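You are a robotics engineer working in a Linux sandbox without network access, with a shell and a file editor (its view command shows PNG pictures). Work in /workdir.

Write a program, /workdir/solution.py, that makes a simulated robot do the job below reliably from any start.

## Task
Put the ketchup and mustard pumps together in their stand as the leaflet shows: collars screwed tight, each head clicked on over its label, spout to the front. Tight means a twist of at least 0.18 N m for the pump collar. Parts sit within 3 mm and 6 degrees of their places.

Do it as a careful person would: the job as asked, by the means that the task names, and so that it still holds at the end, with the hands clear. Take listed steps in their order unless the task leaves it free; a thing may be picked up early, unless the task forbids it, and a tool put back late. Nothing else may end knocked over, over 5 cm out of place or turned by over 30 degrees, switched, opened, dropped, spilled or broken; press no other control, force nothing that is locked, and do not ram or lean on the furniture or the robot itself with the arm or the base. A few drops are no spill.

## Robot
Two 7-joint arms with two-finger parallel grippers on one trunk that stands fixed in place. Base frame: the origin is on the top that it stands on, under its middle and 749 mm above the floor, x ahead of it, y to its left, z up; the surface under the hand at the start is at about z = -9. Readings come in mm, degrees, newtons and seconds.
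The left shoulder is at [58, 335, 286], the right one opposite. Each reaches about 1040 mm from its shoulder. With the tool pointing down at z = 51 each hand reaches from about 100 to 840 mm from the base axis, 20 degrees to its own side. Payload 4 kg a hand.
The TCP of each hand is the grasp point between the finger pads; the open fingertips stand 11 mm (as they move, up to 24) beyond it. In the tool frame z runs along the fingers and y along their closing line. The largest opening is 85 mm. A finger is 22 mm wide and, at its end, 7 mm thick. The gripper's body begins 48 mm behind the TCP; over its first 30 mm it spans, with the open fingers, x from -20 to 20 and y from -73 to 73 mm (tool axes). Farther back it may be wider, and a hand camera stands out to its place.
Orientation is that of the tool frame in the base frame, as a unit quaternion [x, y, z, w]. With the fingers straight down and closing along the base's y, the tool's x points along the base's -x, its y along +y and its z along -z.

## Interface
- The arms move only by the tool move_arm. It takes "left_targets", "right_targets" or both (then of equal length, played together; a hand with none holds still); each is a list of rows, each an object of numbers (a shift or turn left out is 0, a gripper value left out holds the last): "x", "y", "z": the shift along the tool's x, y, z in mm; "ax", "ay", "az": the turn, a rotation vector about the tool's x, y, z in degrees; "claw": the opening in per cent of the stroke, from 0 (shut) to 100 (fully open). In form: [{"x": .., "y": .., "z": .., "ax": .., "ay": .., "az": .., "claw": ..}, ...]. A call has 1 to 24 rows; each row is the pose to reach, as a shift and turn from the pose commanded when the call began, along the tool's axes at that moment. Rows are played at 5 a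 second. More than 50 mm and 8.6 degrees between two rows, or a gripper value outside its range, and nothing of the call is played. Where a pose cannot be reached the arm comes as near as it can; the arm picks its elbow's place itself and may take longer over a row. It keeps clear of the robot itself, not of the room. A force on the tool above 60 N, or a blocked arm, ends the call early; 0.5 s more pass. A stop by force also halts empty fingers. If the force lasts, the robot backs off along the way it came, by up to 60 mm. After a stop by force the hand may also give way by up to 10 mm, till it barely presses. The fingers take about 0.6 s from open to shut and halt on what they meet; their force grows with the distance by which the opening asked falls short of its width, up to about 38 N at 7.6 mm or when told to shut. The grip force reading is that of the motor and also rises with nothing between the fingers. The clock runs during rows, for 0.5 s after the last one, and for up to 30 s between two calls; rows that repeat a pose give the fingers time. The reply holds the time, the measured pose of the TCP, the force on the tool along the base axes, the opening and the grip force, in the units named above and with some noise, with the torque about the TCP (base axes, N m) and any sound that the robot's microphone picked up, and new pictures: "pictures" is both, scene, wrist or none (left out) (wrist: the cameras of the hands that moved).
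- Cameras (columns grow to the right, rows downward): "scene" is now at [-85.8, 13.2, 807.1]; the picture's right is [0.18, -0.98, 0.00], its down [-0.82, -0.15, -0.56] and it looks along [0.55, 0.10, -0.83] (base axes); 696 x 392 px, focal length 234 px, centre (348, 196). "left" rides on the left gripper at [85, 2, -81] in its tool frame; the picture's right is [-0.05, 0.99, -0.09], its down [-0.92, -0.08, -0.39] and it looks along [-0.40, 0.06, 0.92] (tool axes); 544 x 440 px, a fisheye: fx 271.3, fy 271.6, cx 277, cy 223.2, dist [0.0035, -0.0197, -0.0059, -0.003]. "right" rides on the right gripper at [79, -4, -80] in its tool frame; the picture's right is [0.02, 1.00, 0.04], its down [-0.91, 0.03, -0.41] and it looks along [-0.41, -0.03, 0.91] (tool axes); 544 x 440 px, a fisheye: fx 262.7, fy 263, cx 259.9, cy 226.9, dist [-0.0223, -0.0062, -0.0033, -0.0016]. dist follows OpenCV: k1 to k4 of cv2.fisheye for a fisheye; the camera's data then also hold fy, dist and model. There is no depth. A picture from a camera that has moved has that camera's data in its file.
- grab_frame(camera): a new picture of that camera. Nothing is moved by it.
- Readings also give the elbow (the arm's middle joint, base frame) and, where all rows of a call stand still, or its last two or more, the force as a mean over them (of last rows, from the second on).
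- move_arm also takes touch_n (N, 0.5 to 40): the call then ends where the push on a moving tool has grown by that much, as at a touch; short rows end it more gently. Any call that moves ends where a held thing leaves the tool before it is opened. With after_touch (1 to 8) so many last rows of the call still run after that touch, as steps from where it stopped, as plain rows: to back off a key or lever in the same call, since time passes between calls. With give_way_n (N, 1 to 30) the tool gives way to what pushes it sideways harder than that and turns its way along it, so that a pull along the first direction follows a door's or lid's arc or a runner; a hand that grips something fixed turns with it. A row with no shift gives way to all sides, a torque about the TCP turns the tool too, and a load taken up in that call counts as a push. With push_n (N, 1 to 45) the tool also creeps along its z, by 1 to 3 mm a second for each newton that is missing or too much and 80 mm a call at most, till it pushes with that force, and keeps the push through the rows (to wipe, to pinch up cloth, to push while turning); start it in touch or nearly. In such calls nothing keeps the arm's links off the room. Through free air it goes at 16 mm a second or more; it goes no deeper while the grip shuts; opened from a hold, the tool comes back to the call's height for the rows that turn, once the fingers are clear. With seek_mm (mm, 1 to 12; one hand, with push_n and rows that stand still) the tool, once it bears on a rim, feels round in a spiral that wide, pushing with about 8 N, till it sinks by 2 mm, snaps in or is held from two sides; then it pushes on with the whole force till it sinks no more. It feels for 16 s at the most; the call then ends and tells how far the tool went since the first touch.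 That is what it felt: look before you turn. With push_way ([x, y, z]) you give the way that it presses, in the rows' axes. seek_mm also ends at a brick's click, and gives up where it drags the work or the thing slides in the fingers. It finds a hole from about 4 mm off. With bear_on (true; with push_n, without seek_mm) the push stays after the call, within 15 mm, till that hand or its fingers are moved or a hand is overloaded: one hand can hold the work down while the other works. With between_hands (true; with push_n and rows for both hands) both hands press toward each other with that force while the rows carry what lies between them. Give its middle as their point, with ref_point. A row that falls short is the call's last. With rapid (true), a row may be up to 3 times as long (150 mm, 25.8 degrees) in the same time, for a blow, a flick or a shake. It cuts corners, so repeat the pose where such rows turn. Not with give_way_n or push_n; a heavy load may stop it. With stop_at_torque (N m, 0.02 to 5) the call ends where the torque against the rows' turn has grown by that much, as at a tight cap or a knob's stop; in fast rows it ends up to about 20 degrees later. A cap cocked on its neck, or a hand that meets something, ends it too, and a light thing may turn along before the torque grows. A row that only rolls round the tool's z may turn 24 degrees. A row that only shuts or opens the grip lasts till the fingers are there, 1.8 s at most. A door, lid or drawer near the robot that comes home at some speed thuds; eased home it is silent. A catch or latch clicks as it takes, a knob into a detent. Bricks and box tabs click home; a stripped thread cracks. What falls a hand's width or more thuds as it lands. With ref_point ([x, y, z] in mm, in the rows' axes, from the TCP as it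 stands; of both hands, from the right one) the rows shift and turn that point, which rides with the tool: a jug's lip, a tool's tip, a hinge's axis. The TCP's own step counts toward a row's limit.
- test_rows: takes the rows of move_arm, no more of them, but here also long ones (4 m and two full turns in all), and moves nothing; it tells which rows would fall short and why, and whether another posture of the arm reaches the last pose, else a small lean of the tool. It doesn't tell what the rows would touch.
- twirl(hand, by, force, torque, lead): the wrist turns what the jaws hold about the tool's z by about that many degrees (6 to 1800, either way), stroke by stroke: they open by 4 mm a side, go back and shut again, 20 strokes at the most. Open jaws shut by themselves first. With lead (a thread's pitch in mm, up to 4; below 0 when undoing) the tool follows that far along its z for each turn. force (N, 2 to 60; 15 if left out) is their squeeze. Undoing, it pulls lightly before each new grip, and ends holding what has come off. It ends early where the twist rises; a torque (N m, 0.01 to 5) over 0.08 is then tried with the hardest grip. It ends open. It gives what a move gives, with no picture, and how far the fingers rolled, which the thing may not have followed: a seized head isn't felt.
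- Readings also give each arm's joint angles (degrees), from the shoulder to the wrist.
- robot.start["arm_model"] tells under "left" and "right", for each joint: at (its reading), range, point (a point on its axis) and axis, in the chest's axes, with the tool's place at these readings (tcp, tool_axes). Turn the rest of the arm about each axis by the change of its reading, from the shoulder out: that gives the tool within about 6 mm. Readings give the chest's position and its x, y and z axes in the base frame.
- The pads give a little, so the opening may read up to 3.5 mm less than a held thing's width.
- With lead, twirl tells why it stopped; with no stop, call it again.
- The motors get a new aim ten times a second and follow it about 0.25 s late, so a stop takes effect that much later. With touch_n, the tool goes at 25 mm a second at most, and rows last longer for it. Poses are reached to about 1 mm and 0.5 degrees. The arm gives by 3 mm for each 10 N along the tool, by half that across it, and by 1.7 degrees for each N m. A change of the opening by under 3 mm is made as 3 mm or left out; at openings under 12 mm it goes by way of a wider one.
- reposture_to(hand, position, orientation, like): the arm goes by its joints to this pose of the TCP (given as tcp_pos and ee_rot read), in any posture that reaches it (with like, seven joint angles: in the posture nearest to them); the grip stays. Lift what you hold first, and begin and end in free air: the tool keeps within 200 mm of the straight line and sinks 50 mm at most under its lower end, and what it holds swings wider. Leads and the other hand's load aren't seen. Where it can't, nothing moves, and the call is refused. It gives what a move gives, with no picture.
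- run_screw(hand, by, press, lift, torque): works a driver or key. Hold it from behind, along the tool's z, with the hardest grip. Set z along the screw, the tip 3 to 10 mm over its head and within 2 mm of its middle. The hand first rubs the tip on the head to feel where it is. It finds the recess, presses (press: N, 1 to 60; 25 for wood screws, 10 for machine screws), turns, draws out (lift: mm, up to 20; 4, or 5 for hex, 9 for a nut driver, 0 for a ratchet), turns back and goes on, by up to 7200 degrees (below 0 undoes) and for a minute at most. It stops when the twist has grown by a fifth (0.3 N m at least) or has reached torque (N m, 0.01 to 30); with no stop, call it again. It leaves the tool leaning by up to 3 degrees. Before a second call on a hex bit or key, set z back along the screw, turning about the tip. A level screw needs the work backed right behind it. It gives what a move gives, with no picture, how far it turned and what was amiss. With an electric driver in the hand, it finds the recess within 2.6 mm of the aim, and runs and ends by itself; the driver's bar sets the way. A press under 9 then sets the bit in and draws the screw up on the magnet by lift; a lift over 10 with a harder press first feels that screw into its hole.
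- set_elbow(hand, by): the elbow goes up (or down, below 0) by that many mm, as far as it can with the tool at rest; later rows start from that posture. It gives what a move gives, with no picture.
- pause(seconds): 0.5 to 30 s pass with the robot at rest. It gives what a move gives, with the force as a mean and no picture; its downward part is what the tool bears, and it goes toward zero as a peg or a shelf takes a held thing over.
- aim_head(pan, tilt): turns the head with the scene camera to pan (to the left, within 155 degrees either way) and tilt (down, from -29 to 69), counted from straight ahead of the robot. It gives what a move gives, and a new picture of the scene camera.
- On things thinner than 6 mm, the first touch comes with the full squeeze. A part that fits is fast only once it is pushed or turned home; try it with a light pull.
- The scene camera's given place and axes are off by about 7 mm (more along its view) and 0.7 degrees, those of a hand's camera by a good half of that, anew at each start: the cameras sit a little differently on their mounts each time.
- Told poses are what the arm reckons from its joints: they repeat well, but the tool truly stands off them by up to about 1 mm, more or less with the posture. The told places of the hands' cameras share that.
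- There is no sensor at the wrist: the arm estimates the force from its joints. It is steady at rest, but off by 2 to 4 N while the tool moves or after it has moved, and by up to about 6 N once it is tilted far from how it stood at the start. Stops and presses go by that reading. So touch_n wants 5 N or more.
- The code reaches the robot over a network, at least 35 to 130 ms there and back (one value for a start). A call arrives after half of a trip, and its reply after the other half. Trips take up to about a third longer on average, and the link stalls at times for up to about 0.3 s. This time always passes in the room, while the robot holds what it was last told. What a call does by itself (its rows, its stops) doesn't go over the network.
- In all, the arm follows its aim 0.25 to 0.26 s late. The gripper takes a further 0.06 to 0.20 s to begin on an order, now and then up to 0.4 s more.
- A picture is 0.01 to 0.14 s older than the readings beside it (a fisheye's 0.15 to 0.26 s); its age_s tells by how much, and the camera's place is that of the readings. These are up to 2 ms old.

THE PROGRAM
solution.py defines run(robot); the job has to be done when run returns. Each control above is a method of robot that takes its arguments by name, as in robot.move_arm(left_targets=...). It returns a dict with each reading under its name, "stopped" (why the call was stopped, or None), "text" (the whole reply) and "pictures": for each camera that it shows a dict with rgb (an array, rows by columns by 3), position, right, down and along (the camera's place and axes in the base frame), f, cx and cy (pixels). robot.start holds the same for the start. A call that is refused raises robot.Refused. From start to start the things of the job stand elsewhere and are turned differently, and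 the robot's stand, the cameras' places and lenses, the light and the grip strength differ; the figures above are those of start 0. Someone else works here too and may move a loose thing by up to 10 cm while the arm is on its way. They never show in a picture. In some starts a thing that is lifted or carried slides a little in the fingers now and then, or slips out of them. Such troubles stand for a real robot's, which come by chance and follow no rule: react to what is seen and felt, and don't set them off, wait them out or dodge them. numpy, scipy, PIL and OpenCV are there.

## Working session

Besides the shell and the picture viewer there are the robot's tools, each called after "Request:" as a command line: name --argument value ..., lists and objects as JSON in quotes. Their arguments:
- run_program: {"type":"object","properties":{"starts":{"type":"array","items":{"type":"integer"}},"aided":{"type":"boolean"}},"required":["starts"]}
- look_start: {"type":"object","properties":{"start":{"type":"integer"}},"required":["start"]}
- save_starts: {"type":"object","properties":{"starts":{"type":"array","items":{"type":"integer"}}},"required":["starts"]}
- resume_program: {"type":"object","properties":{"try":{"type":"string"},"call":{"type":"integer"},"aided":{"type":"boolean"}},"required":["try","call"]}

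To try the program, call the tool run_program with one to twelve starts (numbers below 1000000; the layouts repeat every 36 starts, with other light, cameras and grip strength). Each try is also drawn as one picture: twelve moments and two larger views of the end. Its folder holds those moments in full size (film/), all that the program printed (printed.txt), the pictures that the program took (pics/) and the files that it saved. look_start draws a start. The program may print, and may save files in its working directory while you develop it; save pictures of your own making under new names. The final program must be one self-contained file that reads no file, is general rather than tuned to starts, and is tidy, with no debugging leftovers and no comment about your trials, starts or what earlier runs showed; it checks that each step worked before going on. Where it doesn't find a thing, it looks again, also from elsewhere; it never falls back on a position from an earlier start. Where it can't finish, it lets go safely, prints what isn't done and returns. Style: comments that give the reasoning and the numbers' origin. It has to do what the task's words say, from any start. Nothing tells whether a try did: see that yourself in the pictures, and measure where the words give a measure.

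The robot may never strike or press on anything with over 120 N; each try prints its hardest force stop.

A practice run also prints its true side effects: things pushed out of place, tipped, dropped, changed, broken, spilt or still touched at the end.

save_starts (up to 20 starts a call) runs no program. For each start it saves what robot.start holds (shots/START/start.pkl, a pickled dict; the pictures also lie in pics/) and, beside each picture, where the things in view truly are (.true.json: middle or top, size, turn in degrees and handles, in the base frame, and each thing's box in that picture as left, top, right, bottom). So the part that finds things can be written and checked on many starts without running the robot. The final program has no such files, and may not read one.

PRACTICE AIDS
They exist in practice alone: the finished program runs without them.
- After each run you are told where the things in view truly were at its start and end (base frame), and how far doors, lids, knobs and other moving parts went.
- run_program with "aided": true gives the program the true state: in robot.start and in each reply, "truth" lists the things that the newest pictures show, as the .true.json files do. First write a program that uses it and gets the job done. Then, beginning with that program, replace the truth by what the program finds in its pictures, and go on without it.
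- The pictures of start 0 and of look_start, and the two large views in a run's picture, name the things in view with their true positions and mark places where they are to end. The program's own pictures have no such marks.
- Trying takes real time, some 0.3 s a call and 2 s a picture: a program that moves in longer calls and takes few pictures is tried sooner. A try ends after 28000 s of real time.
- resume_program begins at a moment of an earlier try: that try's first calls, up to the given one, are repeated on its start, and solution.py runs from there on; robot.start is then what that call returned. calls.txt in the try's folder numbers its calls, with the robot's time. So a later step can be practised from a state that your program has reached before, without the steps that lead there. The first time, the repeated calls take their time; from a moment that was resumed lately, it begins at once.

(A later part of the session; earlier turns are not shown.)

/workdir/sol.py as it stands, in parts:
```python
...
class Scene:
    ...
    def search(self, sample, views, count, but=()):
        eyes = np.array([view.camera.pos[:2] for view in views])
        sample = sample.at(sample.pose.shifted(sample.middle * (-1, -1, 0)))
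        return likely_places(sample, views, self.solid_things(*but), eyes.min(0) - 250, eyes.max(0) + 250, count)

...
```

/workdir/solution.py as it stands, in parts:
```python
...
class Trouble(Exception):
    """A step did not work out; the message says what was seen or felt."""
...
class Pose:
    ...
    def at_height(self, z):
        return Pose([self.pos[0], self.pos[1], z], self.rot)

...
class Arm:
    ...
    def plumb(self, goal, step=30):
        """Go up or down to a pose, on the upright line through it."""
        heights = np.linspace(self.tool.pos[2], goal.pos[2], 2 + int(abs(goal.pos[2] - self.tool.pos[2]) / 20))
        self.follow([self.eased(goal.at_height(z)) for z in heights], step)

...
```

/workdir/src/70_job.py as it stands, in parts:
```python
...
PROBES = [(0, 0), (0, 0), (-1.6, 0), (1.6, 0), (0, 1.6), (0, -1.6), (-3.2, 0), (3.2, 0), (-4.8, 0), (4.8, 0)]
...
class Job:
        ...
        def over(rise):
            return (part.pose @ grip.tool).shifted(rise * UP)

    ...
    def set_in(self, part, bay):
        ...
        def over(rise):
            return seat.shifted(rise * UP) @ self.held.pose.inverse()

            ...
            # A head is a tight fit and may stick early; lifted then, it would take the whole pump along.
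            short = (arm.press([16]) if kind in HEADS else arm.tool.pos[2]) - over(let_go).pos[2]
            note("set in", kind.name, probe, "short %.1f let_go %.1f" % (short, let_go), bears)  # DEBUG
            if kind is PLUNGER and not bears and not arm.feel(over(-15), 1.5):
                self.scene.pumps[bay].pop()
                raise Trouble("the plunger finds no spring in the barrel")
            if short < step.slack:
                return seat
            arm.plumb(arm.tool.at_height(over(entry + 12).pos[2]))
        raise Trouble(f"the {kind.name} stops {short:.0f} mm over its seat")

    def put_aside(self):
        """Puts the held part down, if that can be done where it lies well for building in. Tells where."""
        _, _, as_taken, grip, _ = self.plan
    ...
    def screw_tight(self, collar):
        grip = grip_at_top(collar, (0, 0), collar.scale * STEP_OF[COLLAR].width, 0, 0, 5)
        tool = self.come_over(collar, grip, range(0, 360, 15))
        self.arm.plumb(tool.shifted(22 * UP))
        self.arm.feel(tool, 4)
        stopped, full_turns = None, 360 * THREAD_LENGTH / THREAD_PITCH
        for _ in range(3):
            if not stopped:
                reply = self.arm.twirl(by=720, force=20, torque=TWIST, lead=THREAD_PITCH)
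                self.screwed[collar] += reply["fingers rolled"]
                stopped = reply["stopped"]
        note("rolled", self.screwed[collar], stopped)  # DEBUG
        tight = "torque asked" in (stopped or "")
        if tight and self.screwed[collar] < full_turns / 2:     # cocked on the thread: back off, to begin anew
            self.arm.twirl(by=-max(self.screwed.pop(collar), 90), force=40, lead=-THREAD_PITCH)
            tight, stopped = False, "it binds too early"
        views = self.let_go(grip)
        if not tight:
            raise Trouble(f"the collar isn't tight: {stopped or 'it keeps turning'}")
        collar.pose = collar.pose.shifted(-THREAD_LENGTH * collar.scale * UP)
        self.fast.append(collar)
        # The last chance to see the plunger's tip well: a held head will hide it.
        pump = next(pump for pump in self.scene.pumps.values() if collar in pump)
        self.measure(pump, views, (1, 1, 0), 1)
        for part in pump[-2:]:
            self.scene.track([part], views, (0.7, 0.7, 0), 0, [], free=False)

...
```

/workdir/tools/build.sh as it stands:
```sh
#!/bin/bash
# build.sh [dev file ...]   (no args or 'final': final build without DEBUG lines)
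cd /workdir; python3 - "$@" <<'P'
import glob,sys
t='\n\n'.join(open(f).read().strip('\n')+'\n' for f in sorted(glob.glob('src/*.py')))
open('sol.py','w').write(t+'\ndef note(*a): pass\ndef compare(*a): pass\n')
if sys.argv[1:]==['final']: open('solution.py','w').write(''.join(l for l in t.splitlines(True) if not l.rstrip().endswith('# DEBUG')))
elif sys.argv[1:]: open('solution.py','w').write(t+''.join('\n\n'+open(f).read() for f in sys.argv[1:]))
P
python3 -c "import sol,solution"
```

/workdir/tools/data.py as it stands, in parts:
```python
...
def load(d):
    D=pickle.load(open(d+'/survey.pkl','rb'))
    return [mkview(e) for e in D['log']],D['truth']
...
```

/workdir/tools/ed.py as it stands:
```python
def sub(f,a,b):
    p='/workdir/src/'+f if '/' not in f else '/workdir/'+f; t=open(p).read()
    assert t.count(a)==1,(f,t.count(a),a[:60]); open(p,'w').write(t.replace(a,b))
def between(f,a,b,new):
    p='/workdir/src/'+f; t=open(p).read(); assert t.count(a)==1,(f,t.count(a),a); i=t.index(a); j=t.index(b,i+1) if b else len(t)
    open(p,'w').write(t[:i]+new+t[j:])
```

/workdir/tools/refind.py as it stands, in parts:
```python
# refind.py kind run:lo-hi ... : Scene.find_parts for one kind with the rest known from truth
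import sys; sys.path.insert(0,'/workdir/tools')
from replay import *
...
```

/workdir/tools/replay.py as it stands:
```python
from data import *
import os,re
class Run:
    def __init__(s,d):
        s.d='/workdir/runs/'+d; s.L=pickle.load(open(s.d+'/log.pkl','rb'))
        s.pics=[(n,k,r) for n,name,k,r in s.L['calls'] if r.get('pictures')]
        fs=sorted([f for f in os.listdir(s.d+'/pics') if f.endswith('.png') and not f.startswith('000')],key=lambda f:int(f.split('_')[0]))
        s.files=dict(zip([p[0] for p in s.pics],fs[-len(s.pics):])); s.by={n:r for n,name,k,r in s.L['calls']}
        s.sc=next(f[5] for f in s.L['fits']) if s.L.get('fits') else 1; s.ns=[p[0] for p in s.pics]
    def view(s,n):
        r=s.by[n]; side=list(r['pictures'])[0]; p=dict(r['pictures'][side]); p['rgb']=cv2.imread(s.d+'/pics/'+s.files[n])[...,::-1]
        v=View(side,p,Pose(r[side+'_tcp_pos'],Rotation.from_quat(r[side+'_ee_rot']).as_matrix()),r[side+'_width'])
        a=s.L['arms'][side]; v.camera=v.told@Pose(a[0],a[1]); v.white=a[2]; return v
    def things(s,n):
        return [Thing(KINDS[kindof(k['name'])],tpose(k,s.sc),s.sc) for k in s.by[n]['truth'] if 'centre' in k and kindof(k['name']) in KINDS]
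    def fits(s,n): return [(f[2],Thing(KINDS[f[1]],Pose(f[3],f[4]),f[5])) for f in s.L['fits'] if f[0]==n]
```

```bash
cd /workdir; cat tools/lg.sh; tools/lg.sh runs/025_start109 SETBACK 22 12 | cut -c1-230 | head -45
```

```text
#!/bin/bash
# lg.sh rundir pattern before after
sed -E 's/\{"(left|right) joints allow[^]]*\](, )?/{/; s/ \{\}$//' $1/log.txt | grep -B${3:-0} -A${4:-0} -E "$2" | cut -c1-${5:-190}
224 288.1 r move 4 {'touch_n': 8} [491.5, -76.2, 132.0] w 35.6 F [-2.1, 1.6, -0.1] {'stopped': 'row 4 (right hand): F changed by as much as was asked; the commanded p', 'stopped in row 4 (ri
    set in lid (0, 0) short 0.8 let_go 0.0 True
225 289.3 r move 2  [491.5, -76.2, 131.9] w 50.7 F [-1.9, 1.7, -0.7] 
227 290.8 r move 4  [491.4, -76.1, 181.6] w 50.4 F [-1.7, 0.5, 0.7] 
228 291.6 r move 1 {'pictures': 'wrist'} [491.4, -76.0, 181.6] w 50.7 F [-1.5, 0.6, 0.6] 
230 293.3 r move 5  [491.8, -76.3, 242.7] w 50.7 F [-1.9, 0.5, -1.0] 
231 294.1 r move 1 {'pictures': 'wrist'} [491.7, -76.1, 242.0] w 50.7 F [-2.0, 0.7, -0.8] 
    lid x1 1.21 moved [-0. -0.6 0.2] err [ 0.6 -0.7 0. ] yaw 0.0 tilt 0.0/0
    SEATED lid [-0. -0.6 0.2] angle 0.0
    PLAN barrel right mustard head cost 0.4 lean 0/0 width 33 open 47
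233 296.9 r move 7  [680.5, -12.5, 242.7] w 47.6 F [-2.2, 2.0, 1.4] 
234 297.7 r move 1 {'pictures': 'wrist'} [680.3, -12.9, 242.1] w 47.6 F [-2.8, 2.2, 1.6] 
    barrel x1 0.86 moved [ 0.4 -0.4 0. ] err [ 0.5 -1. 0.3] yaw 0.0 tilt 0.0/0
    barrel x1 0.86 moved [-0.1 0. 0. ] err [ 0.4 -0.9 0.3] yaw 0.0 tilt 0.0/0
236 299.5 r move 5  [679.8, -12.4, 157.1] w 47.6 F [-2.2, 1.0, 0.0] 
237 300.3 r move 1 {'pictures': 'wrist'} [680.2, -12.7, 157.1] w 47.6 F [-1.7, 1.2, -0.6] 
    barrel x1 0.88 moved [-0.5 -0.1 0. ] err [-0.1 -1. 0.3] yaw 0.0 tilt 0.0/0
    barrel x1 0.89 moved [0.3 0.2 0.5] err [ 0.2 -0.8 0.8] yaw 0.0 tilt 0.0/0
239 301.7 r move 3  [680.5, -12.4, 148.0] w 47.6 F [-1.0, 4.1, 0.1] 
240 303.3 r move 5 {'touch_n': 8} [680.1, -13.3, 128.2] w 47.6 F [-2.0, 1.6, 0.2] 
241 304.7 r move 2  [680.0, -13.3, 129.2] w 32.5 F [-1.6, 0.6, 1.1] 
243 306.4 r move 5  [680.1, -13.3, 160.0] w 0.0 F [-1.5, 1.3, -1.2] {'stopped': 'row 5 (right hand): the held thing left the tool; the commanded pose i', 'stopped in row 5 (right hand)': 'th
    SETBACK the right arm did not get through: stopped in row 5 (right hand): the held thing left the tool; the commanded pose is now the measured one
244 307.4 r move 2  [680.2, -13.4, 160.1] w 0.0 F [-1.3, -0.6, -1.4] 
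246 309.5 r move 6  [680.2, -13.8, 315.2] w 0.0 F [-1.8, 2.4, -0.9] {'heard': 'thud, thud'}
248 311.8 r move 7  [549.4, -165.7, 314.7] w 84.8 F [-0.4, 1.5, 0.2] 
249 312.6 r move 1 {'pictures': 'wrist'} [549.5, -165.6, 314.7] w 84.8 F [-0.2, 2.2, 0.3] 
251 314.4 r move 6  [480.6, -30.6, 314.9] w 84.8 F [-1.1, 0.8, -1.2] 
252 315.2 r move 1 {'pictures': 'wrist'} [480.9, -31.1, 314.8] w 84.8 F [-1.1, 0.6, -1.3] 
254 317.4 r move 6  [588.7, 72.6, 315.7] w 84.8 F [-1.8, 1.6, -0.4] 
255 318.2 r move 1 {'pictures': 'wrist'} [588.7, 72.4, 316.0] w 84.8 F [-1.8, 2.4, -0.6] 
257 320.5 r move 8  [698.8, -137.2, 315.3] w 84.8 F [-1.9, 1.8, -0.5] 
258 321.3 r move 1 {'pictures': 'wrist'} [698.7, -136.8, 315.1] w 84.8 F [-2.0, 2.0, -0.4] 
    stand x5 0.98 moved [0.6 0.2 0. ] err [ 0.4 0.5 -0.5] yaw -0.3 tilt 0.0/0
    credible barrel [(([424., -4., 66.]), 0, (0.54))]
--
    barrel held 0 [0.77, 0.77, 0.78] foot moved [ 1.2 -0.2 0.7] err [ 0.4 -0.8 0.6] yaw -0.0 tilt 0.5/1
    stand x5 0.88 moved [-0.3 -0.1 0. ] err [ 0.1 0.4 -0.5] yaw -0.2 tilt 0.0/0
    jar x2 1.14 moved [-0.4 0.2 0. ] err [-0.8 -0.4 -0.7] yaw 0.2 tilt 0.0/0
    lid x1 1.14 moved [-0. -0. 0.] err [ 0.2 -0.4 -0.2] yaw 0.2 tilt 0.0/0
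366 469.4 l move 4  [490.9, -75.4, 265.1] w 32.8 F [-0.6, 0.4, 1.5] 
367 470.2 l move 1 {'pictures': 'wrist'} [490.9, -75.6, 265.5] w 32.8 F [-0.6, 0.4, 1.4] 
    barrel held 0 [0.72, 0.72, 0.72] foot moved [ 1.1 -0.4 0.8] err [-0. -0.7 0.3] yaw -0.0 tilt 0.2/0
    stand x5 0.91 moved [ 0.2 -0. 0. ] err [ 0.3 0.3 -0.5] yaw -0.1 tilt 0.0/0
    jar x2 1.11 moved [-0.1 0.2 0. ] err [-0.7 -0.2 -0.7] yaw 0.2 tilt 0.0/0
```

```bash
cd /workdir && grep -n -E "PLAN|SETBACK|set in|held|PUT|SEATED" runs/025_start110/log.txt | cut -c1-220 | head -50
```

```text
76:    PLAN jar left mustard head cost 0.2 lean 0/0 width 58 open 72
90:110 162.1 l move 5  [468.4, 510.5, 120.3] w 0.0 F [-0.2, 0.4, -0.6] {'stopped': 'row 5 (left hand): the held thing left the tool; the commanded pose is', 'stopped in row 5 (left hand)': 'the held thing left the tool; 
91:    SETBACK the left arm did not get through: stopped in row 5 (left hand): the held thing left the tool; the commanded pose is now the measured one
110:    PLAN jar left mustard head cost 0.2 lean 0/0 width 58 open 72
128:    jar held 0 [0.71, 0.73, 0.71] foot moved [-0.6 0. 0.3] err [0.5 0.1 0.8] yaw -0.6 tilt 0.2/0
132:    jar held 0 [0.79, 0.78, 0.78] foot moved [-0.1 0.5 0.1] err [0.3 0.1 1.5] yaw 0.1 tilt 0.3/0
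139:    set in jar (0, 0) short 1.4 let_go 0.0 True
146:    SEATED jar [-0. 0.4 0.9] angle 0.3
147:    PLAN jar left ketchup head cost 0.3 lean 0/0 width 58 open 72
161:178 235.3 l move 6  [461.8, -155.9, 226.3] w 31.9 F [-0.4, 0.4, -0.4] {'stopped': 'row 6 (left hand): the held thing left the tool; the commanded pose is', 'heard': 'thud', 'stopped in row 6 (left hand)': 'the held t
162:    SETBACK the left arm did not get through: stopped in row 6 (left hand): the held thing left the tool; the commanded pose is now the measured one
181:    PLAN jar left ketchup head cost 0.3 lean 0/0 width 58 open 72
200:    jar held 0 [0.54, 0.56, 0.55] foot moved [0.6 0.1 1.4] err [ 0.7 4.2 -1.4] yaw -0.9 tilt 0.4/7
204:    jar held 0 [0.51, 0.52, 0.55] foot moved [0.5 0.5 1.4] err [ 0.5 3.6 -0.4] yaw -0.4 tilt 0.4/7
210:    set in jar (0, 0) short 48.9 let_go 0.0 True
213:    jar held 0 [0.53, 0.56, 0.56] foot moved [0.7 0.4 1.3] err [ 0.6 3.8 -0.9] yaw -0.4 tilt 0.2/6
219:    set in jar (0, 0) short 49.1 let_go 0.0 True
222:    jar held 0 [0.52, 0.53, 0.55] foot moved [1.3 0.4 0.7] err [ 1.1 3.4 -0.5] yaw -0.7 tilt 0.2/6
228:    set in jar (-1.6, 0) short 50.0 let_go 0.0 True
231:    jar held 0 [0.55, 0.55, 0.54] foot moved [1.8 0.4 0.8] err [0.8 3.5 0.3] yaw -0.4 tilt 0.3/6
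237:    set in jar (1.6, 0) short 50.1 let_go 0.0 True
240:    jar held 0 [0.57, 0.54, 0.55] foot moved [-1.6 0.5 -0.4] err [-1.3 3.2 1.2] yaw -0.9 tilt 1.8/5
245:    set in jar (0, 1.6) short 52.8 let_go 0.0 True
248:    jar held 0 [0.58, 0.58, 0.6] foot moved [0.9 0.5 0.3] err [ 0.6 2.3 -0.5] yaw -0.4 tilt 1.6/4
254:    set in jar (0, -1.6) short 51.1 let_go 0.0 True
257:    jar held 0 [0.56, 0.56, 0.6] foot moved [1.1 0.6 0.2] err [ 0.4 1.8 -0.3] yaw -0.4 tilt 0.3/4
262:    set in jar (-3.2, 0) short 52.8 let_go 0.0 True
265:    jar held 0 [0.63, 0.63, 0.63] foot moved [-1.3 0.7 0.2] err [ 0.7 1.5 -0.3] yaw 0.0 tilt 1.4/4
271:    set in jar (3.2, 0) short 45.4 let_go 0.0 True
274:    jar held 2 [0.37, 0.38, 0.77] foot moved [ 8.2 0.7 -1.3] err [ 0.1 -0.4 0.9] yaw -0.5 tilt 7.4/7
279:    set in jar (-4.8, 0) short 53.3 let_go 0.0 True
282:    jar held 0 [0.74, 0.74, 0.74] foot moved [-0.7 -0.2 -0. ] err [ 0.2 -0.1 0.5] yaw -0.2 tilt 0.4/0
287:    set in jar (4.8, 0) short 53.5 let_go 0.0 True
289:    SETBACK the jar stops 53 mm over its seat
294:    PUT ASIDE jar [269. 290. 42.5] tilt 0 lean 6
327:    PLAN jar right ketchup head cost 0.8 lean 0/0 width 58 open 72
347:    jar held 0 [0.74, 0.75, 0.75] foot moved [0.2 0.3 0.8] err [-0.4 0.4 1. ] yaw -0.3 tilt 0.2/0
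351:    jar held 0 [0.77, 0.77, 0.77] foot moved [0.3 0.7 1. ] err [-0.5 -0.7 1. ] yaw -0.2 tilt 0.2/0
358:    set in jar (0, 0) short 1.2 let_go 0.0 True
365:    SEATED jar [-0.4 -0.1 1.2] angle 0.0
366:    PLAN lid right ketchup head cost 0.1 lean 0/0 width 36 open 50
383:    lid held 0 [0.8, 0.8, 0.8] foot moved [-0.8 1.1 0.6] err [ 0.7 -1.4 0.3] yaw 0.1 tilt 0.2/1
389:    lid held 0 [0.89, 0.89, 0.87] foot moved [-0.8 0.9 0.8] err [ 0.3 -1.1 0.8] yaw -0.5 tilt 0.2/1
397:    set in lid (0, 0) short 0.3 let_go 0.0 False
404:    SEATED lid [-0.2 -0.7 0.1] angle 0.1
405:    PLAN lid left mustard head cost 0.1 lean 0/0 width 36 open 50
424:    lid held 0 [1.0, 1.0, 1.0] foot moved [-0.2 0.5 -0.2] err [ 0.7 -0.4 0.3] yaw -0.3 tilt 0.4/0
430:    lid held 0 [1.02, 1.02, 1.03] foot moved [-0. 0.8 -0.2] err [ 0.6 -0.6 0.8] yaw -0.3 tilt 0.2/1
438:    set in lid (0, 0) short -0.0 let_go 0.0 True
445:    SEATED lid [ 0.2 0.3 -0.3] angle 0.2
```

```bash
cd /workdir && cat tools/brief.sh; python3 - <<'E' | head -40
import pickle
S=pickle.load(open('runs/025_start109/log.pkl','rb'))
last=None
for n,name,k,r in S['calls']:
    if 236<n<480 and r.get('pictures'):
        b=[(t['centre'],t['tilt']) for t in r.get('truth') or [] if 'barrel' in t['name'] and 'centre' in t]
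        u=sorted({(tuple(round(x) for x in c),t) for c,t in b})
        if u!=last: print(n,r['t'],u)
        last=u
    if 236<n<480 and r.get('heard'): print(n,r['t'],'heard',r['heard'])
E
```

```text
#!/bin/bash
# brief.sh run_start kind from-pattern [n]
grep -E "^[0-9]+ .*pictures|DROP |PLAN|SETBACK|$2 x1|$2 held|PUT" /workdir/runs/$1/log.txt | awk '/^[0-9]/{n=$1;next}{print n,$0}' | sed -n "/$3/,\$p" | sed 's/  */ /g' | awk '!(/x1/ && $1==p){print} {p=(/x1/)?$1:0}' | sed -E 's/moved \[[^]]*\] //; s/is not where it should be/NOT THERE/' | cut -c1-120 | head -${4:-40}
237 300.3 [((464, 171, 57), 0), ((680, -12, 57), 0)]
246 309.5 heard thud, thud
249 312.6 [((464, 171, 57), 0), ((839, 252, -728), 88)]
252 315.2 [((464, 171, 57), 0), ((872, 223, -728), 88)]
364 467.7 [((491, -77, 242), 1), ((872, 223, -728), 88)]
367 470.2 [((492, -75, 194), 0), ((872, 223, -728), 88)]
376 483.5 [((491, -76, 73), 0), ((872, 223, -728), 88)]
```

```bash
cd /workdir && sed -n 147,215p runs/025_start110/log.txt | cut -c1-190
```

```text
    PLAN jar left ketchup head cost 0.3 lean 0/0 width 58 open 72
164 219.9 l move 3  [492.4, 234.3, 215.6] w 71.9 F [0.0, -1.8, 0.0] 
166 222.9 l move 12  [459.6, -156.3, 214.2] w 71.9 F [-1.9, 0.1, -0.9] 
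167 223.7 l move 1 {'pictures': 'wrist'} [459.9, -155.8, 214.5] w 71.9 F [-2.1, -0.1, -0.8] 
    jar x1 1.06 moved [ 0.1 -0.3 0. ] err [ 0.3 0.1 -0.1] yaw -0.5 tilt 0.0/0
    jar x1 1.11 moved [ 0.2 -0.1 0.9] err [ 0.5 -0.1 0.8] yaw -0.5 tilt 0.0/0
169 225.5 l move 5  [461.2, -155.9, 131.4] w 71.9 F [0.6, -1.3, -0.1] 
170 226.2 l move 1 {'pictures': 'wrist'} [461.2, -156.1, 132.3] w 71.9 F [0.6, -1.4, 0.0] 
    jar x1 0.89 moved [ 0.1 -0.6 0. ] err [ 0.6 -0.6 0.8] yaw -0.7 tilt 0.0/0
    jar x1 0.97 moved [0.1 0.1 0.5] err [ 0.7 -0.5 1.3] yaw -0.7 tilt 0.0/0
172 227.7 l move 3  [461.8, -156.7, 122.1] w 71.9 F [-1.0, -0.4, -0.8] 
173 230.0 l move 9 {'touch_n': 8} [461.1, -156.3, 88.5] w 71.9 F [0.3, -0.3, 1.2] 
174 231.9 l move 2  [461.3, -156.3, 88.7] w 58.0 F [0.1, 0.3, 1.9] 
176 233.5 l move 5  [461.4, -156.4, 120.9] w 58.0 F [-1.8, -0.5, -2.4] 
178 235.3 l move 6  [461.8, -155.9, 226.3] w 31.9 F [-0.4, 0.4, -0.4] {'stopped': 'row 6 (left hand): the held thing left the tool; the commanded pose is', 'heard': 'thud', 'stopped in row 6
    SETBACK the left arm did not get through: stopped in row 6 (left hand): the held thing left the tool; the commanded pose is now the measured one
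179 236.2 l move 2  [461.8, -155.9, 226.3] w 0.0 F [-1.0, 0.6, -0.7] 
181 237.9 l move 5  [461.7, -155.5, 314.6] w 0.0 F [-0.3, -0.5, -2.0] 
183 243.2 l move 23  [377.2, 608.6, 330.9] w 0.0 F [-1.6, -2.8, 0.1] 
185 246.2 r move 11  [392.0, -262.2, 314.8] w 85.3 F [2.4, 0.1, 1.0] 
186 247.1 r move 1 {'pictures': 'wrist'} [392.3, -262.7, 314.7] w 85.3 F [2.4, 0.1, 1.0] 
188 248.9 r move 6  [335.3, -137.7, 314.5] w 85.3 F [2.0, -0.1, 0.1] 
189 249.7 r move 1 {'pictures': 'wrist'} [335.2, -137.7, 314.3] w 85.3 F [1.7, -0.1, 0.0] 
191 251.6 r move 6  [445.1, -31.0, 314.8] w 85.3 F [1.2, -0.7, 0.4] 
192 252.4 r move 1 {'pictures': 'wrist'} [444.9, -31.4, 314.9] w 85.3 F [1.3, -0.6, 0.3] 
194 254.6 r move 8  [543.3, -252.8, 314.9] w 85.3 F [1.1, 0.3, 1.5] 
195 255.4 r move 1 {'pictures': 'wrist'} [543.3, -253.3, 314.9] w 85.3 F [1.1, 0.2, 1.2] 
    stand x2 0.83 moved [-0.4 -0. 0. ]
    credible jar []
    credible jar [(([ 467., -145., 51.]), 0, (0.76))]
    credible tray [(([ 536., -107., -3.]), 0, (1.0)), (([ 646., -123., -3.]), 0, (0.5)), (([429., -92., -4.]), 0, (0.59))]
    credible tray socket [(([584., -48., 9.]), 0, (1.0)), (([ 572., -113., 9.]), 0, (0.51))]
    credible tray socket [(([646., -57., 4.]), 0, (0.84)), (([ 574., -113., 4.]), 0, (0.92))]
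    credible tray socket [(([ 574., -113., 3.]), 0, (0.91)), (([645., -57., 4.]), 0, (0.87))]
    PLAN jar left ketchup head cost 0.3 lean 0/0 width 58 open 72
197 262.5 r move 12  [375.5, -615.0, 329.3] w 85.3 F [1.4, 0.8, 0.0] 
199 267.9 l move 23  [467.9, -145.5, 332.7] w 71.9 F [-1.6, 1.4, -0.3] 
201 269.5 l move 5  [467.9, -144.7, 219.0] w 71.9 F [-2.6, -0.2, 0.9] 
202 270.3 l move 1 {'pictures': 'wrist'} [467.8, -144.6, 219.3] w 71.9 F [-2.4, 0.1, 1.1] 
    jar x1 0.86 moved [ 0.1 -0.4 0. ] err [3.5 5.1 1.5] yaw -0.3 tilt 0.0/8
    jar x1 0.92 moved [-0.1 0.1 -1.4] err [3.5 5.2 0.1] yaw -0.3 tilt 0.0/8
204 272.2 l move 5  [467.3, -144.4, 134.6] w 71.9 F [0.0, -0.3, 0.1] 
205 273.0 l move 1 {'pictures': 'wrist'} [467.4, -144.4, 135.1] w 71.9 F [0.1, -0.1, 0.1] 
    jar x1 0.68 moved [ 0.2 -0.9 0. ] err [3.6 4.3 0.1] yaw -0.8 tilt 0.0/8
    jar x1 0.77 moved [-0.2 0.7 -0.2] err [ 3.4 5. -0.1] yaw -0.2 tilt 0.0/8
207 274.6 l move 3  [467.6, -145.3, 123.3] w 71.9 F [1.2, 1.0, -0.3] 
208 276.9 l move 9 {'touch_n': 8} [467.5, -144.8, 89.8] w 71.9 F [-1.8, -0.3, 1.6] 
209 278.6 l move 2  [467.5, -144.7, 90.2] w 60.9 F [-1.1, -1.9, 1.4] 
211 280.2 l move 5  [467.4, -144.8, 122.4] w 60.9 F [-1.3, 0.0, -2.8] 
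213 282.0 l move 6  [467.1, -144.4, 225.9] w 60.9 F [-0.7, -1.4, -2.7] 
215 284.9 l move 11  [489.7, 134.4, 225.3] w 60.9 F [0.5, 1.2, -1.8] 
217 286.1 l move 3  [489.8, 134.7, 203.4] w 60.9 F [-0.9, -0.8, 0.4] 
218 286.9 l move 1 {'pictures': 'wrist'} [489.5, 135.1, 202.9] w 60.9 F [-0.9, -0.3, 0.2] 
    jar held 0 [0.54, 0.56, 0.55] foot moved [0.6 0.1 1.4] err [ 0.7 4.2 -1.4] yaw -0.9 tilt 0.4/7
    stand x2 0.77 moved [0.4 0.8 0. ] err [0.3 0.5 0.8] yaw -0.5 tilt 0.0/0
220 288.5 l move 4  [490.6, 135.6, 156.7] w 60.9 F [0.6, 0.2, -0.9] 
221 289.2 l move 1 {'pictures': 'wrist'} [490.4, 135.6, 156.8] w 60.9 F [0.6, 0.2, -0.9] 
    jar held 0 [0.51, 0.52, 0.55] foot moved [0.5 0.5 1.4] err [ 0.5 3.6 -0.4] yaw -0.4 tilt 0.4/7
    stand x2 0.81 moved [ 0.3 -0.1 0. ] err [0.6 0.4 0.8] yaw -0.4 tilt 0.0/0
223 290.6 l move 3  [490.1, 135.4, 149.1] w 60.9 F [-1.1, -1.5, 0.2] 
224 292.6 l move 7 {'touch_n': 8} [489.1, 135.4, 140.2] w 60.9 F [-0.4, 1.2, -1.4] 
225 293.7 l move 8 {'touch_n': 8} [489.4, 135.8, 139.8] w 60.3 F [-1.1, 0.7, 1.2] {'stopped': 'row 3 (left hand): F changed by as much as was asked; the commanded po', 'stopped in row 3 (lef
226 295.2 l move 13 {'touch_n': 8} [489.7, 135.9, 139.7] w 60.3 F [-0.8, 0.6, -0.1] {'stopped': 'row 4 (left hand): F changed by as much as was asked; the commanded po', 'stopped in row 4 (l
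    set in jar (0, 0) short 48.9 let_go 0.0 True
228 296.4 l move 3  [489.5, 135.8, 156.3] w 60.3 F [-0.4, 1.6, -1.8] 
229 297.2 l move 1 {'pictures': 'wrist'} [489.4, 135.7, 156.2] w 60.3 F [-0.4, 1.5, -1.8] 
    jar held 0 [0.53, 0.56, 0.56] foot moved [0.7 0.4 1.3] err [ 0.6 3.8 -0.9] yaw -0.4 tilt 0.2/6
    stand x2 0.84 moved [0. 0.2 0. ] err [0.6 0.6 0.8] yaw -0.5 tilt 0.0/0
231 298.6 l move 3  [489.5, 135.6, 149.2] w 60.3 F [-0.9, 0.9, -1.3] 
```

```bash
cd /workdir && python3 - <<'E' | head -30
import re,glob,collections,numpy as np
D=collections.defaultdict(list)
for f in sorted(glob.glob('runs/0[12][0-9]_start*/log.txt')):
    if int(f[5:8])<19: continue
    L=open(f).read().splitlines(); kind=None; w=None
    for i,l in enumerate(L):
        m=re.match(r'\s+PLAN (.*?) (left|right) .* lean (\d+)/(\d+) width (\d+) open (\d+)',l)
        if m: kind=m[1].split()[-1]; width=float(m[5]); first=True
        m=re.search(r' w ([\d.]+) F',l)
        if m: w=float(m[1])
        m=re.match(r'\s+.* held (\d) (\[.*?\])',l)
        if m and kind and first: D[kind].append((round(w-width,1),max(eval(m[2])),f[5:-8])); first=False
for k,v in D.items():
    v.sort(); print(k,len(v),'dw',[x[0] for x in v[:3]],np.median([x[0] for x in v]),v[-3:],'supp',sorted(x[1] for x in v)[:5])
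E
```

```text
jar 63 dw [-0.8, -0.5, -0.4] 0.0 [(0.5, 0.86, '025_start112'), (0.5, 0.9, '024_start45'), (2.9, 0.56, '025_start110')] supp [0.56, 0.63, 0.73, 0.74, 0.75]
lid 62 dw [-1.3, -1.0, -1.0] 0.2 [(0.9, 1.03, '023_start38'), (0.9, 1.05, '024_start41'), (0.9, 1.08, '024_start41')] supp [0.8, 0.82, 0.83, 0.86, 0.88]
barrel 60 dw [-1.6, -1.6, -1.1] -0.2 [(0.5, 1.16, '024_start48'), (0.6, 0.84, '025_start110'), (0.6, 1.01, '023_start38')] supp [0.75, 0.76, 0.77, 0.78, 0.78]
spring 52 dw [-1.5, -1.4, -1.4] -0.7 [(0.2, 1.22, '020_start17'), (0.2, 1.22, '024_start45'), (0.3, 1.25, '025_start110')] supp [0.86, 0.87, 0.89, 0.9, 0.95]
plunger 48 dw [-0.8, -0.8, -0.8] -0.3 [(0.3, 0.84, '025_start112'), (0.3, 0.86, '025_start112'), (0.3, 0.91, '023_start40')] supp [0.66, 0.66, 0.67, 0.68, 0.69]
collar 48 dw [-1.7, -1.6, -1.6] -0.6 [(0.2, 1.12, '025_start115'), (0.5, 1.1, '025_start113'), (0.6, 1.06, '020_start17')] supp [0.87, 0.88, 0.88, 0.91, 0.91]
head 50 dw [-2.9, -0.9, -0.6] 0.4 [(0.7, 0.99, '025_start114'), (1.0, 0.89, '024_start48'), (2.5, 0.61, '024_start42')] supp [0.36, 0.61, 0.61, 0.67, 0.69]
```

```bash
cd /workdir && for f in runs/*/log.txt; do awk -v f=$f '/PLAN/{n++; k=$2} /^[0-9]+ .*held thing left/{print f, "lift",n,k,$1,$2,$4,$5,$8,$10}' $f; done | cut -c1-120 | head -30; ls runs/*/log.txt | wc -l; python3 tools/slides.py 019 020 025 2>&1 | head -20
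```

```text
runs/014_start13/log.txt lift 3 lid 184 234.8 move 6 69.8] 4.8
runs/014_start13/log.txt lift 6 barrel 285 338.4 move 7 157.5] 0.0
runs/020_start49/log.txt lift 6 barrel 292 353.6 move 5 155.0] 12.5
runs/023_start40/log.txt lift 7 barrel 351 408.8 move 5 146.5] 0.0
runs/024_start42/log.txt lift 7 barrel 321 406.6 move 5 155.7] 0.0
runs/024_start42/log.txt lift 13 spring 671 855.0 move 6 [465.9, 158.4]
runs/024_start46/log.txt lift 25 mustard 1252 1780.7 move 9 181.8] 0.0
runs/025_start109/log.txt lift 5 barrel 243 306.4 move 5 160.0] 0.0
runs/025_start110/log.txt lift 1 jar 110 162.1 move 5 120.3] 0.0
runs/025_start110/log.txt lift 3 jar 178 235.3 move 6 226.3] 31.9
71
019_start10 14 []
019_start11 28 ['111 sauce jar [-0.4  0.1  6.7] tilt 0 h=111', '345 pump spring [-0.4 -0.6 -4.4] tilt 0 h=189']
019_start12 14 []
019_start14 14 ['319 pump spring [-1.3 -0.5 -2.2] tilt 1 h=187', '630 ketchup pump head [0.  2.8 0.2] tilt 0 h=216']
019_start15 14 []
019_start9 14 []
020_start11 15 ['109 sauce jar [-0.   0.6  4.2] tilt 0 h=138', '407 pump plunger [0.1 0.2 2.3] tilt 1 h=137', '664 mustard pump head [1.1 2.4 0.6] tilt 1 h=227']
020_start16 14 []
020_start17 14 []
020_start18 14 []
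020_start19 14 ['147 sauce jar [-1.9  0.2 -0.5] tilt 0 h=112', '384 pump spring [ 0.7 -1.7 -0.6] tilt 1 h=144']
020_start36 14 []
020_start43 14 ['108 sauce jar [ 0.2 -0.4  6.3] tilt 0 h=138', '629 ketchup pump head [1.3 1.5 0.2] tilt 2 h=224']
020_start49 16 ['292 pump barrel OUT h=31', '295 pump barrel [  1.4   1.8 159.8] tilt 0 h=160', '396 pump spring [-1.1  0.4 -2.1] tilt 1 h=193']
025_start108 14 []
025_start109 7 ['243 pump barrel OUT h=31', '246 pump spring [-48.9  -2.  143.9] tilt 0 h=155']
025_start110 20 ['110 sauce jar OUT h=32', '113 sauce jar [ -0.4  -0.3 195.5] tilt 0 h=196', '178 sauce jar OUT h=138', '181 sauce jar [ 0.2 -0.  88.3] tilt 8 h=88', '183 sauce jar [-164.2  362.2   14.8] tilt 0 h=105', '840 mustard pump head [-0.9  1.2  1.3] tilt 2 h=235']
025_start111 14 ['152 sauce jar [-1.7 -1.3  0.3] tilt 0 h=142']
025_start112 14 ['108 sauce jar [-0.3  0.3  3.1] tilt 0 h=32']
025_start113 14 []
```

```bash
cd /workdir && grep -H SETBACK runs/01[2-9]_*/log.txt runs/020_*/log.txt runs/025_*/log.txt | sed -E 's#runs/##; s#/log.txt: *SETBACK##' | cut -c1-100 | uniq -c | head -60
```

```text
      1 014_start0 there is no clear way for the jar to the stand
      1 014_start13 the left arm did not get through: stopped in row 1 (left hand): the held thing left the 
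      1 014_start13 the right arm did not get through: stopped in row 1 (right hand): the held thing left th
      3 014_start13 no barrel is in sight and in reach
      1 014_start4 the jar is not where it should be
      1 014_start7 there is no clear way for the left arm
      1 015_start0 the spring stops 38 mm over its seat
      1 015_start4 the stand is not where it should be
      1 015_start5 the stand is not where it should be
      1 015_start7 the stand is not where it should be
      2 016_start0 the right arm did not get through: it fell short
      6 016_start0 no ketchup head or mustard head is in sight and in reach
      1 016_start1 the right arm did not get through: it fell short
      7 016_start1 no ketchup head is in sight and in reach
      2 016_start7 the right arm did not get through: it fell short
      8 016_start7 no mustard head is in sight and in reach
      2 016_start8 the right arm did not get through: it fell short
      6 016_start8 no mustard head or ketchup head is in sight and in reach
      8 016_start9 the stand is not where it should be
      1 019_start10 the jar is not where it should be
      1 019_start11 the lid is not where it should be
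      8 019_start11 the stand is not where it should be
      1 019_start12 the lid is not where it should be
      1 019_start15 the collar is not where it should be
      1 020_start11 the collar is not where it should be
      1 020_start16 the lid is not where it should be
      1 020_start17 the collar is not where it should be
      1 020_start17 the mustard head is not where it should be
      7 020_start17 no mustard head is in sight and in reach
      1 020_start19 the lid is not where it should be
      1 020_start49 the left arm did not get through: stopped in row 5 (left hand): the held thing left the 
      1 020_start49 the collar is not where it should be
      1 025_start109 the right arm did not get through: stopped in row 5 (right hand): the held thing left t
      1 025_start109 no barrel is in sight and in reach
      2 025_start109 the barrel is not where it should be
      2 025_start109 no barrel is in sight and in reach
      1 025_start109 the barrel is not where it should be
      2 025_start109 no barrel is in sight and in reach
      1 025_start110 the left arm did not get through: stopped in row 5 (left hand): the held thing left the
      1 025_start110 the left arm did not get through: stopped in row 6 (left hand): the held thing left the
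      1 025_start110 the jar stops 53 mm over its seat
```

```bash
cd /workdir && cat > /tmp/e2.py <<'E'
import sys; sys.path.insert(0,'/workdir/tools')
from ed import *
f='70_job.py'
sub(f,'''            arm.plumb(arm.tool.at_height(over(entry + 12).pos[2]))
        raise''','''            arm.plumb(arm.tool.at_height(over(entry + 12).pos[2]))
            # What stood on a rim when it was gripped wedges the pads apart: by 1.2 mm at some 3 degrees.
            if probe != PROBES[0] and arm.opening > self.plan.grip.width + 1.2:
                raise Trouble(f"the {kind.name} sits askew in the fingers")
        raise''')
sub(f,'''reply["fingers rolled"]''','''reply.get("fingers rolled", 0)''')
E
python3 /tmp/e2.py && tools/build.sh final && grep -n -i -E "debug|note\(|compare\(|trial|start [0-9]|run [0-9]|truth|open\(" solution.py | head; python3 - <<'E'
import ast,re
t=open('/workdir/solution.py').read(); tree=ast.parse(t)
names=[n.name for n in ast.walk(tree) if isinstance(n,(ast.FunctionDef,ast.ClassDef))]+[x.id for n in tree.body if isinstance(n,ast.Assign) for tg in n.targets for x in ast.walk(tg) if isinstance(x,ast.Name)]
print('unused:',[n for n in set(names) if len(re.findall(r'\b'+n+r'\b',t))<2 and not n.startswith('__')])
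E
md5sum solution.py
```

```text
unused: ['BLACK']
547f3decd68751b1711e6fb3370e2294  solution.py
```

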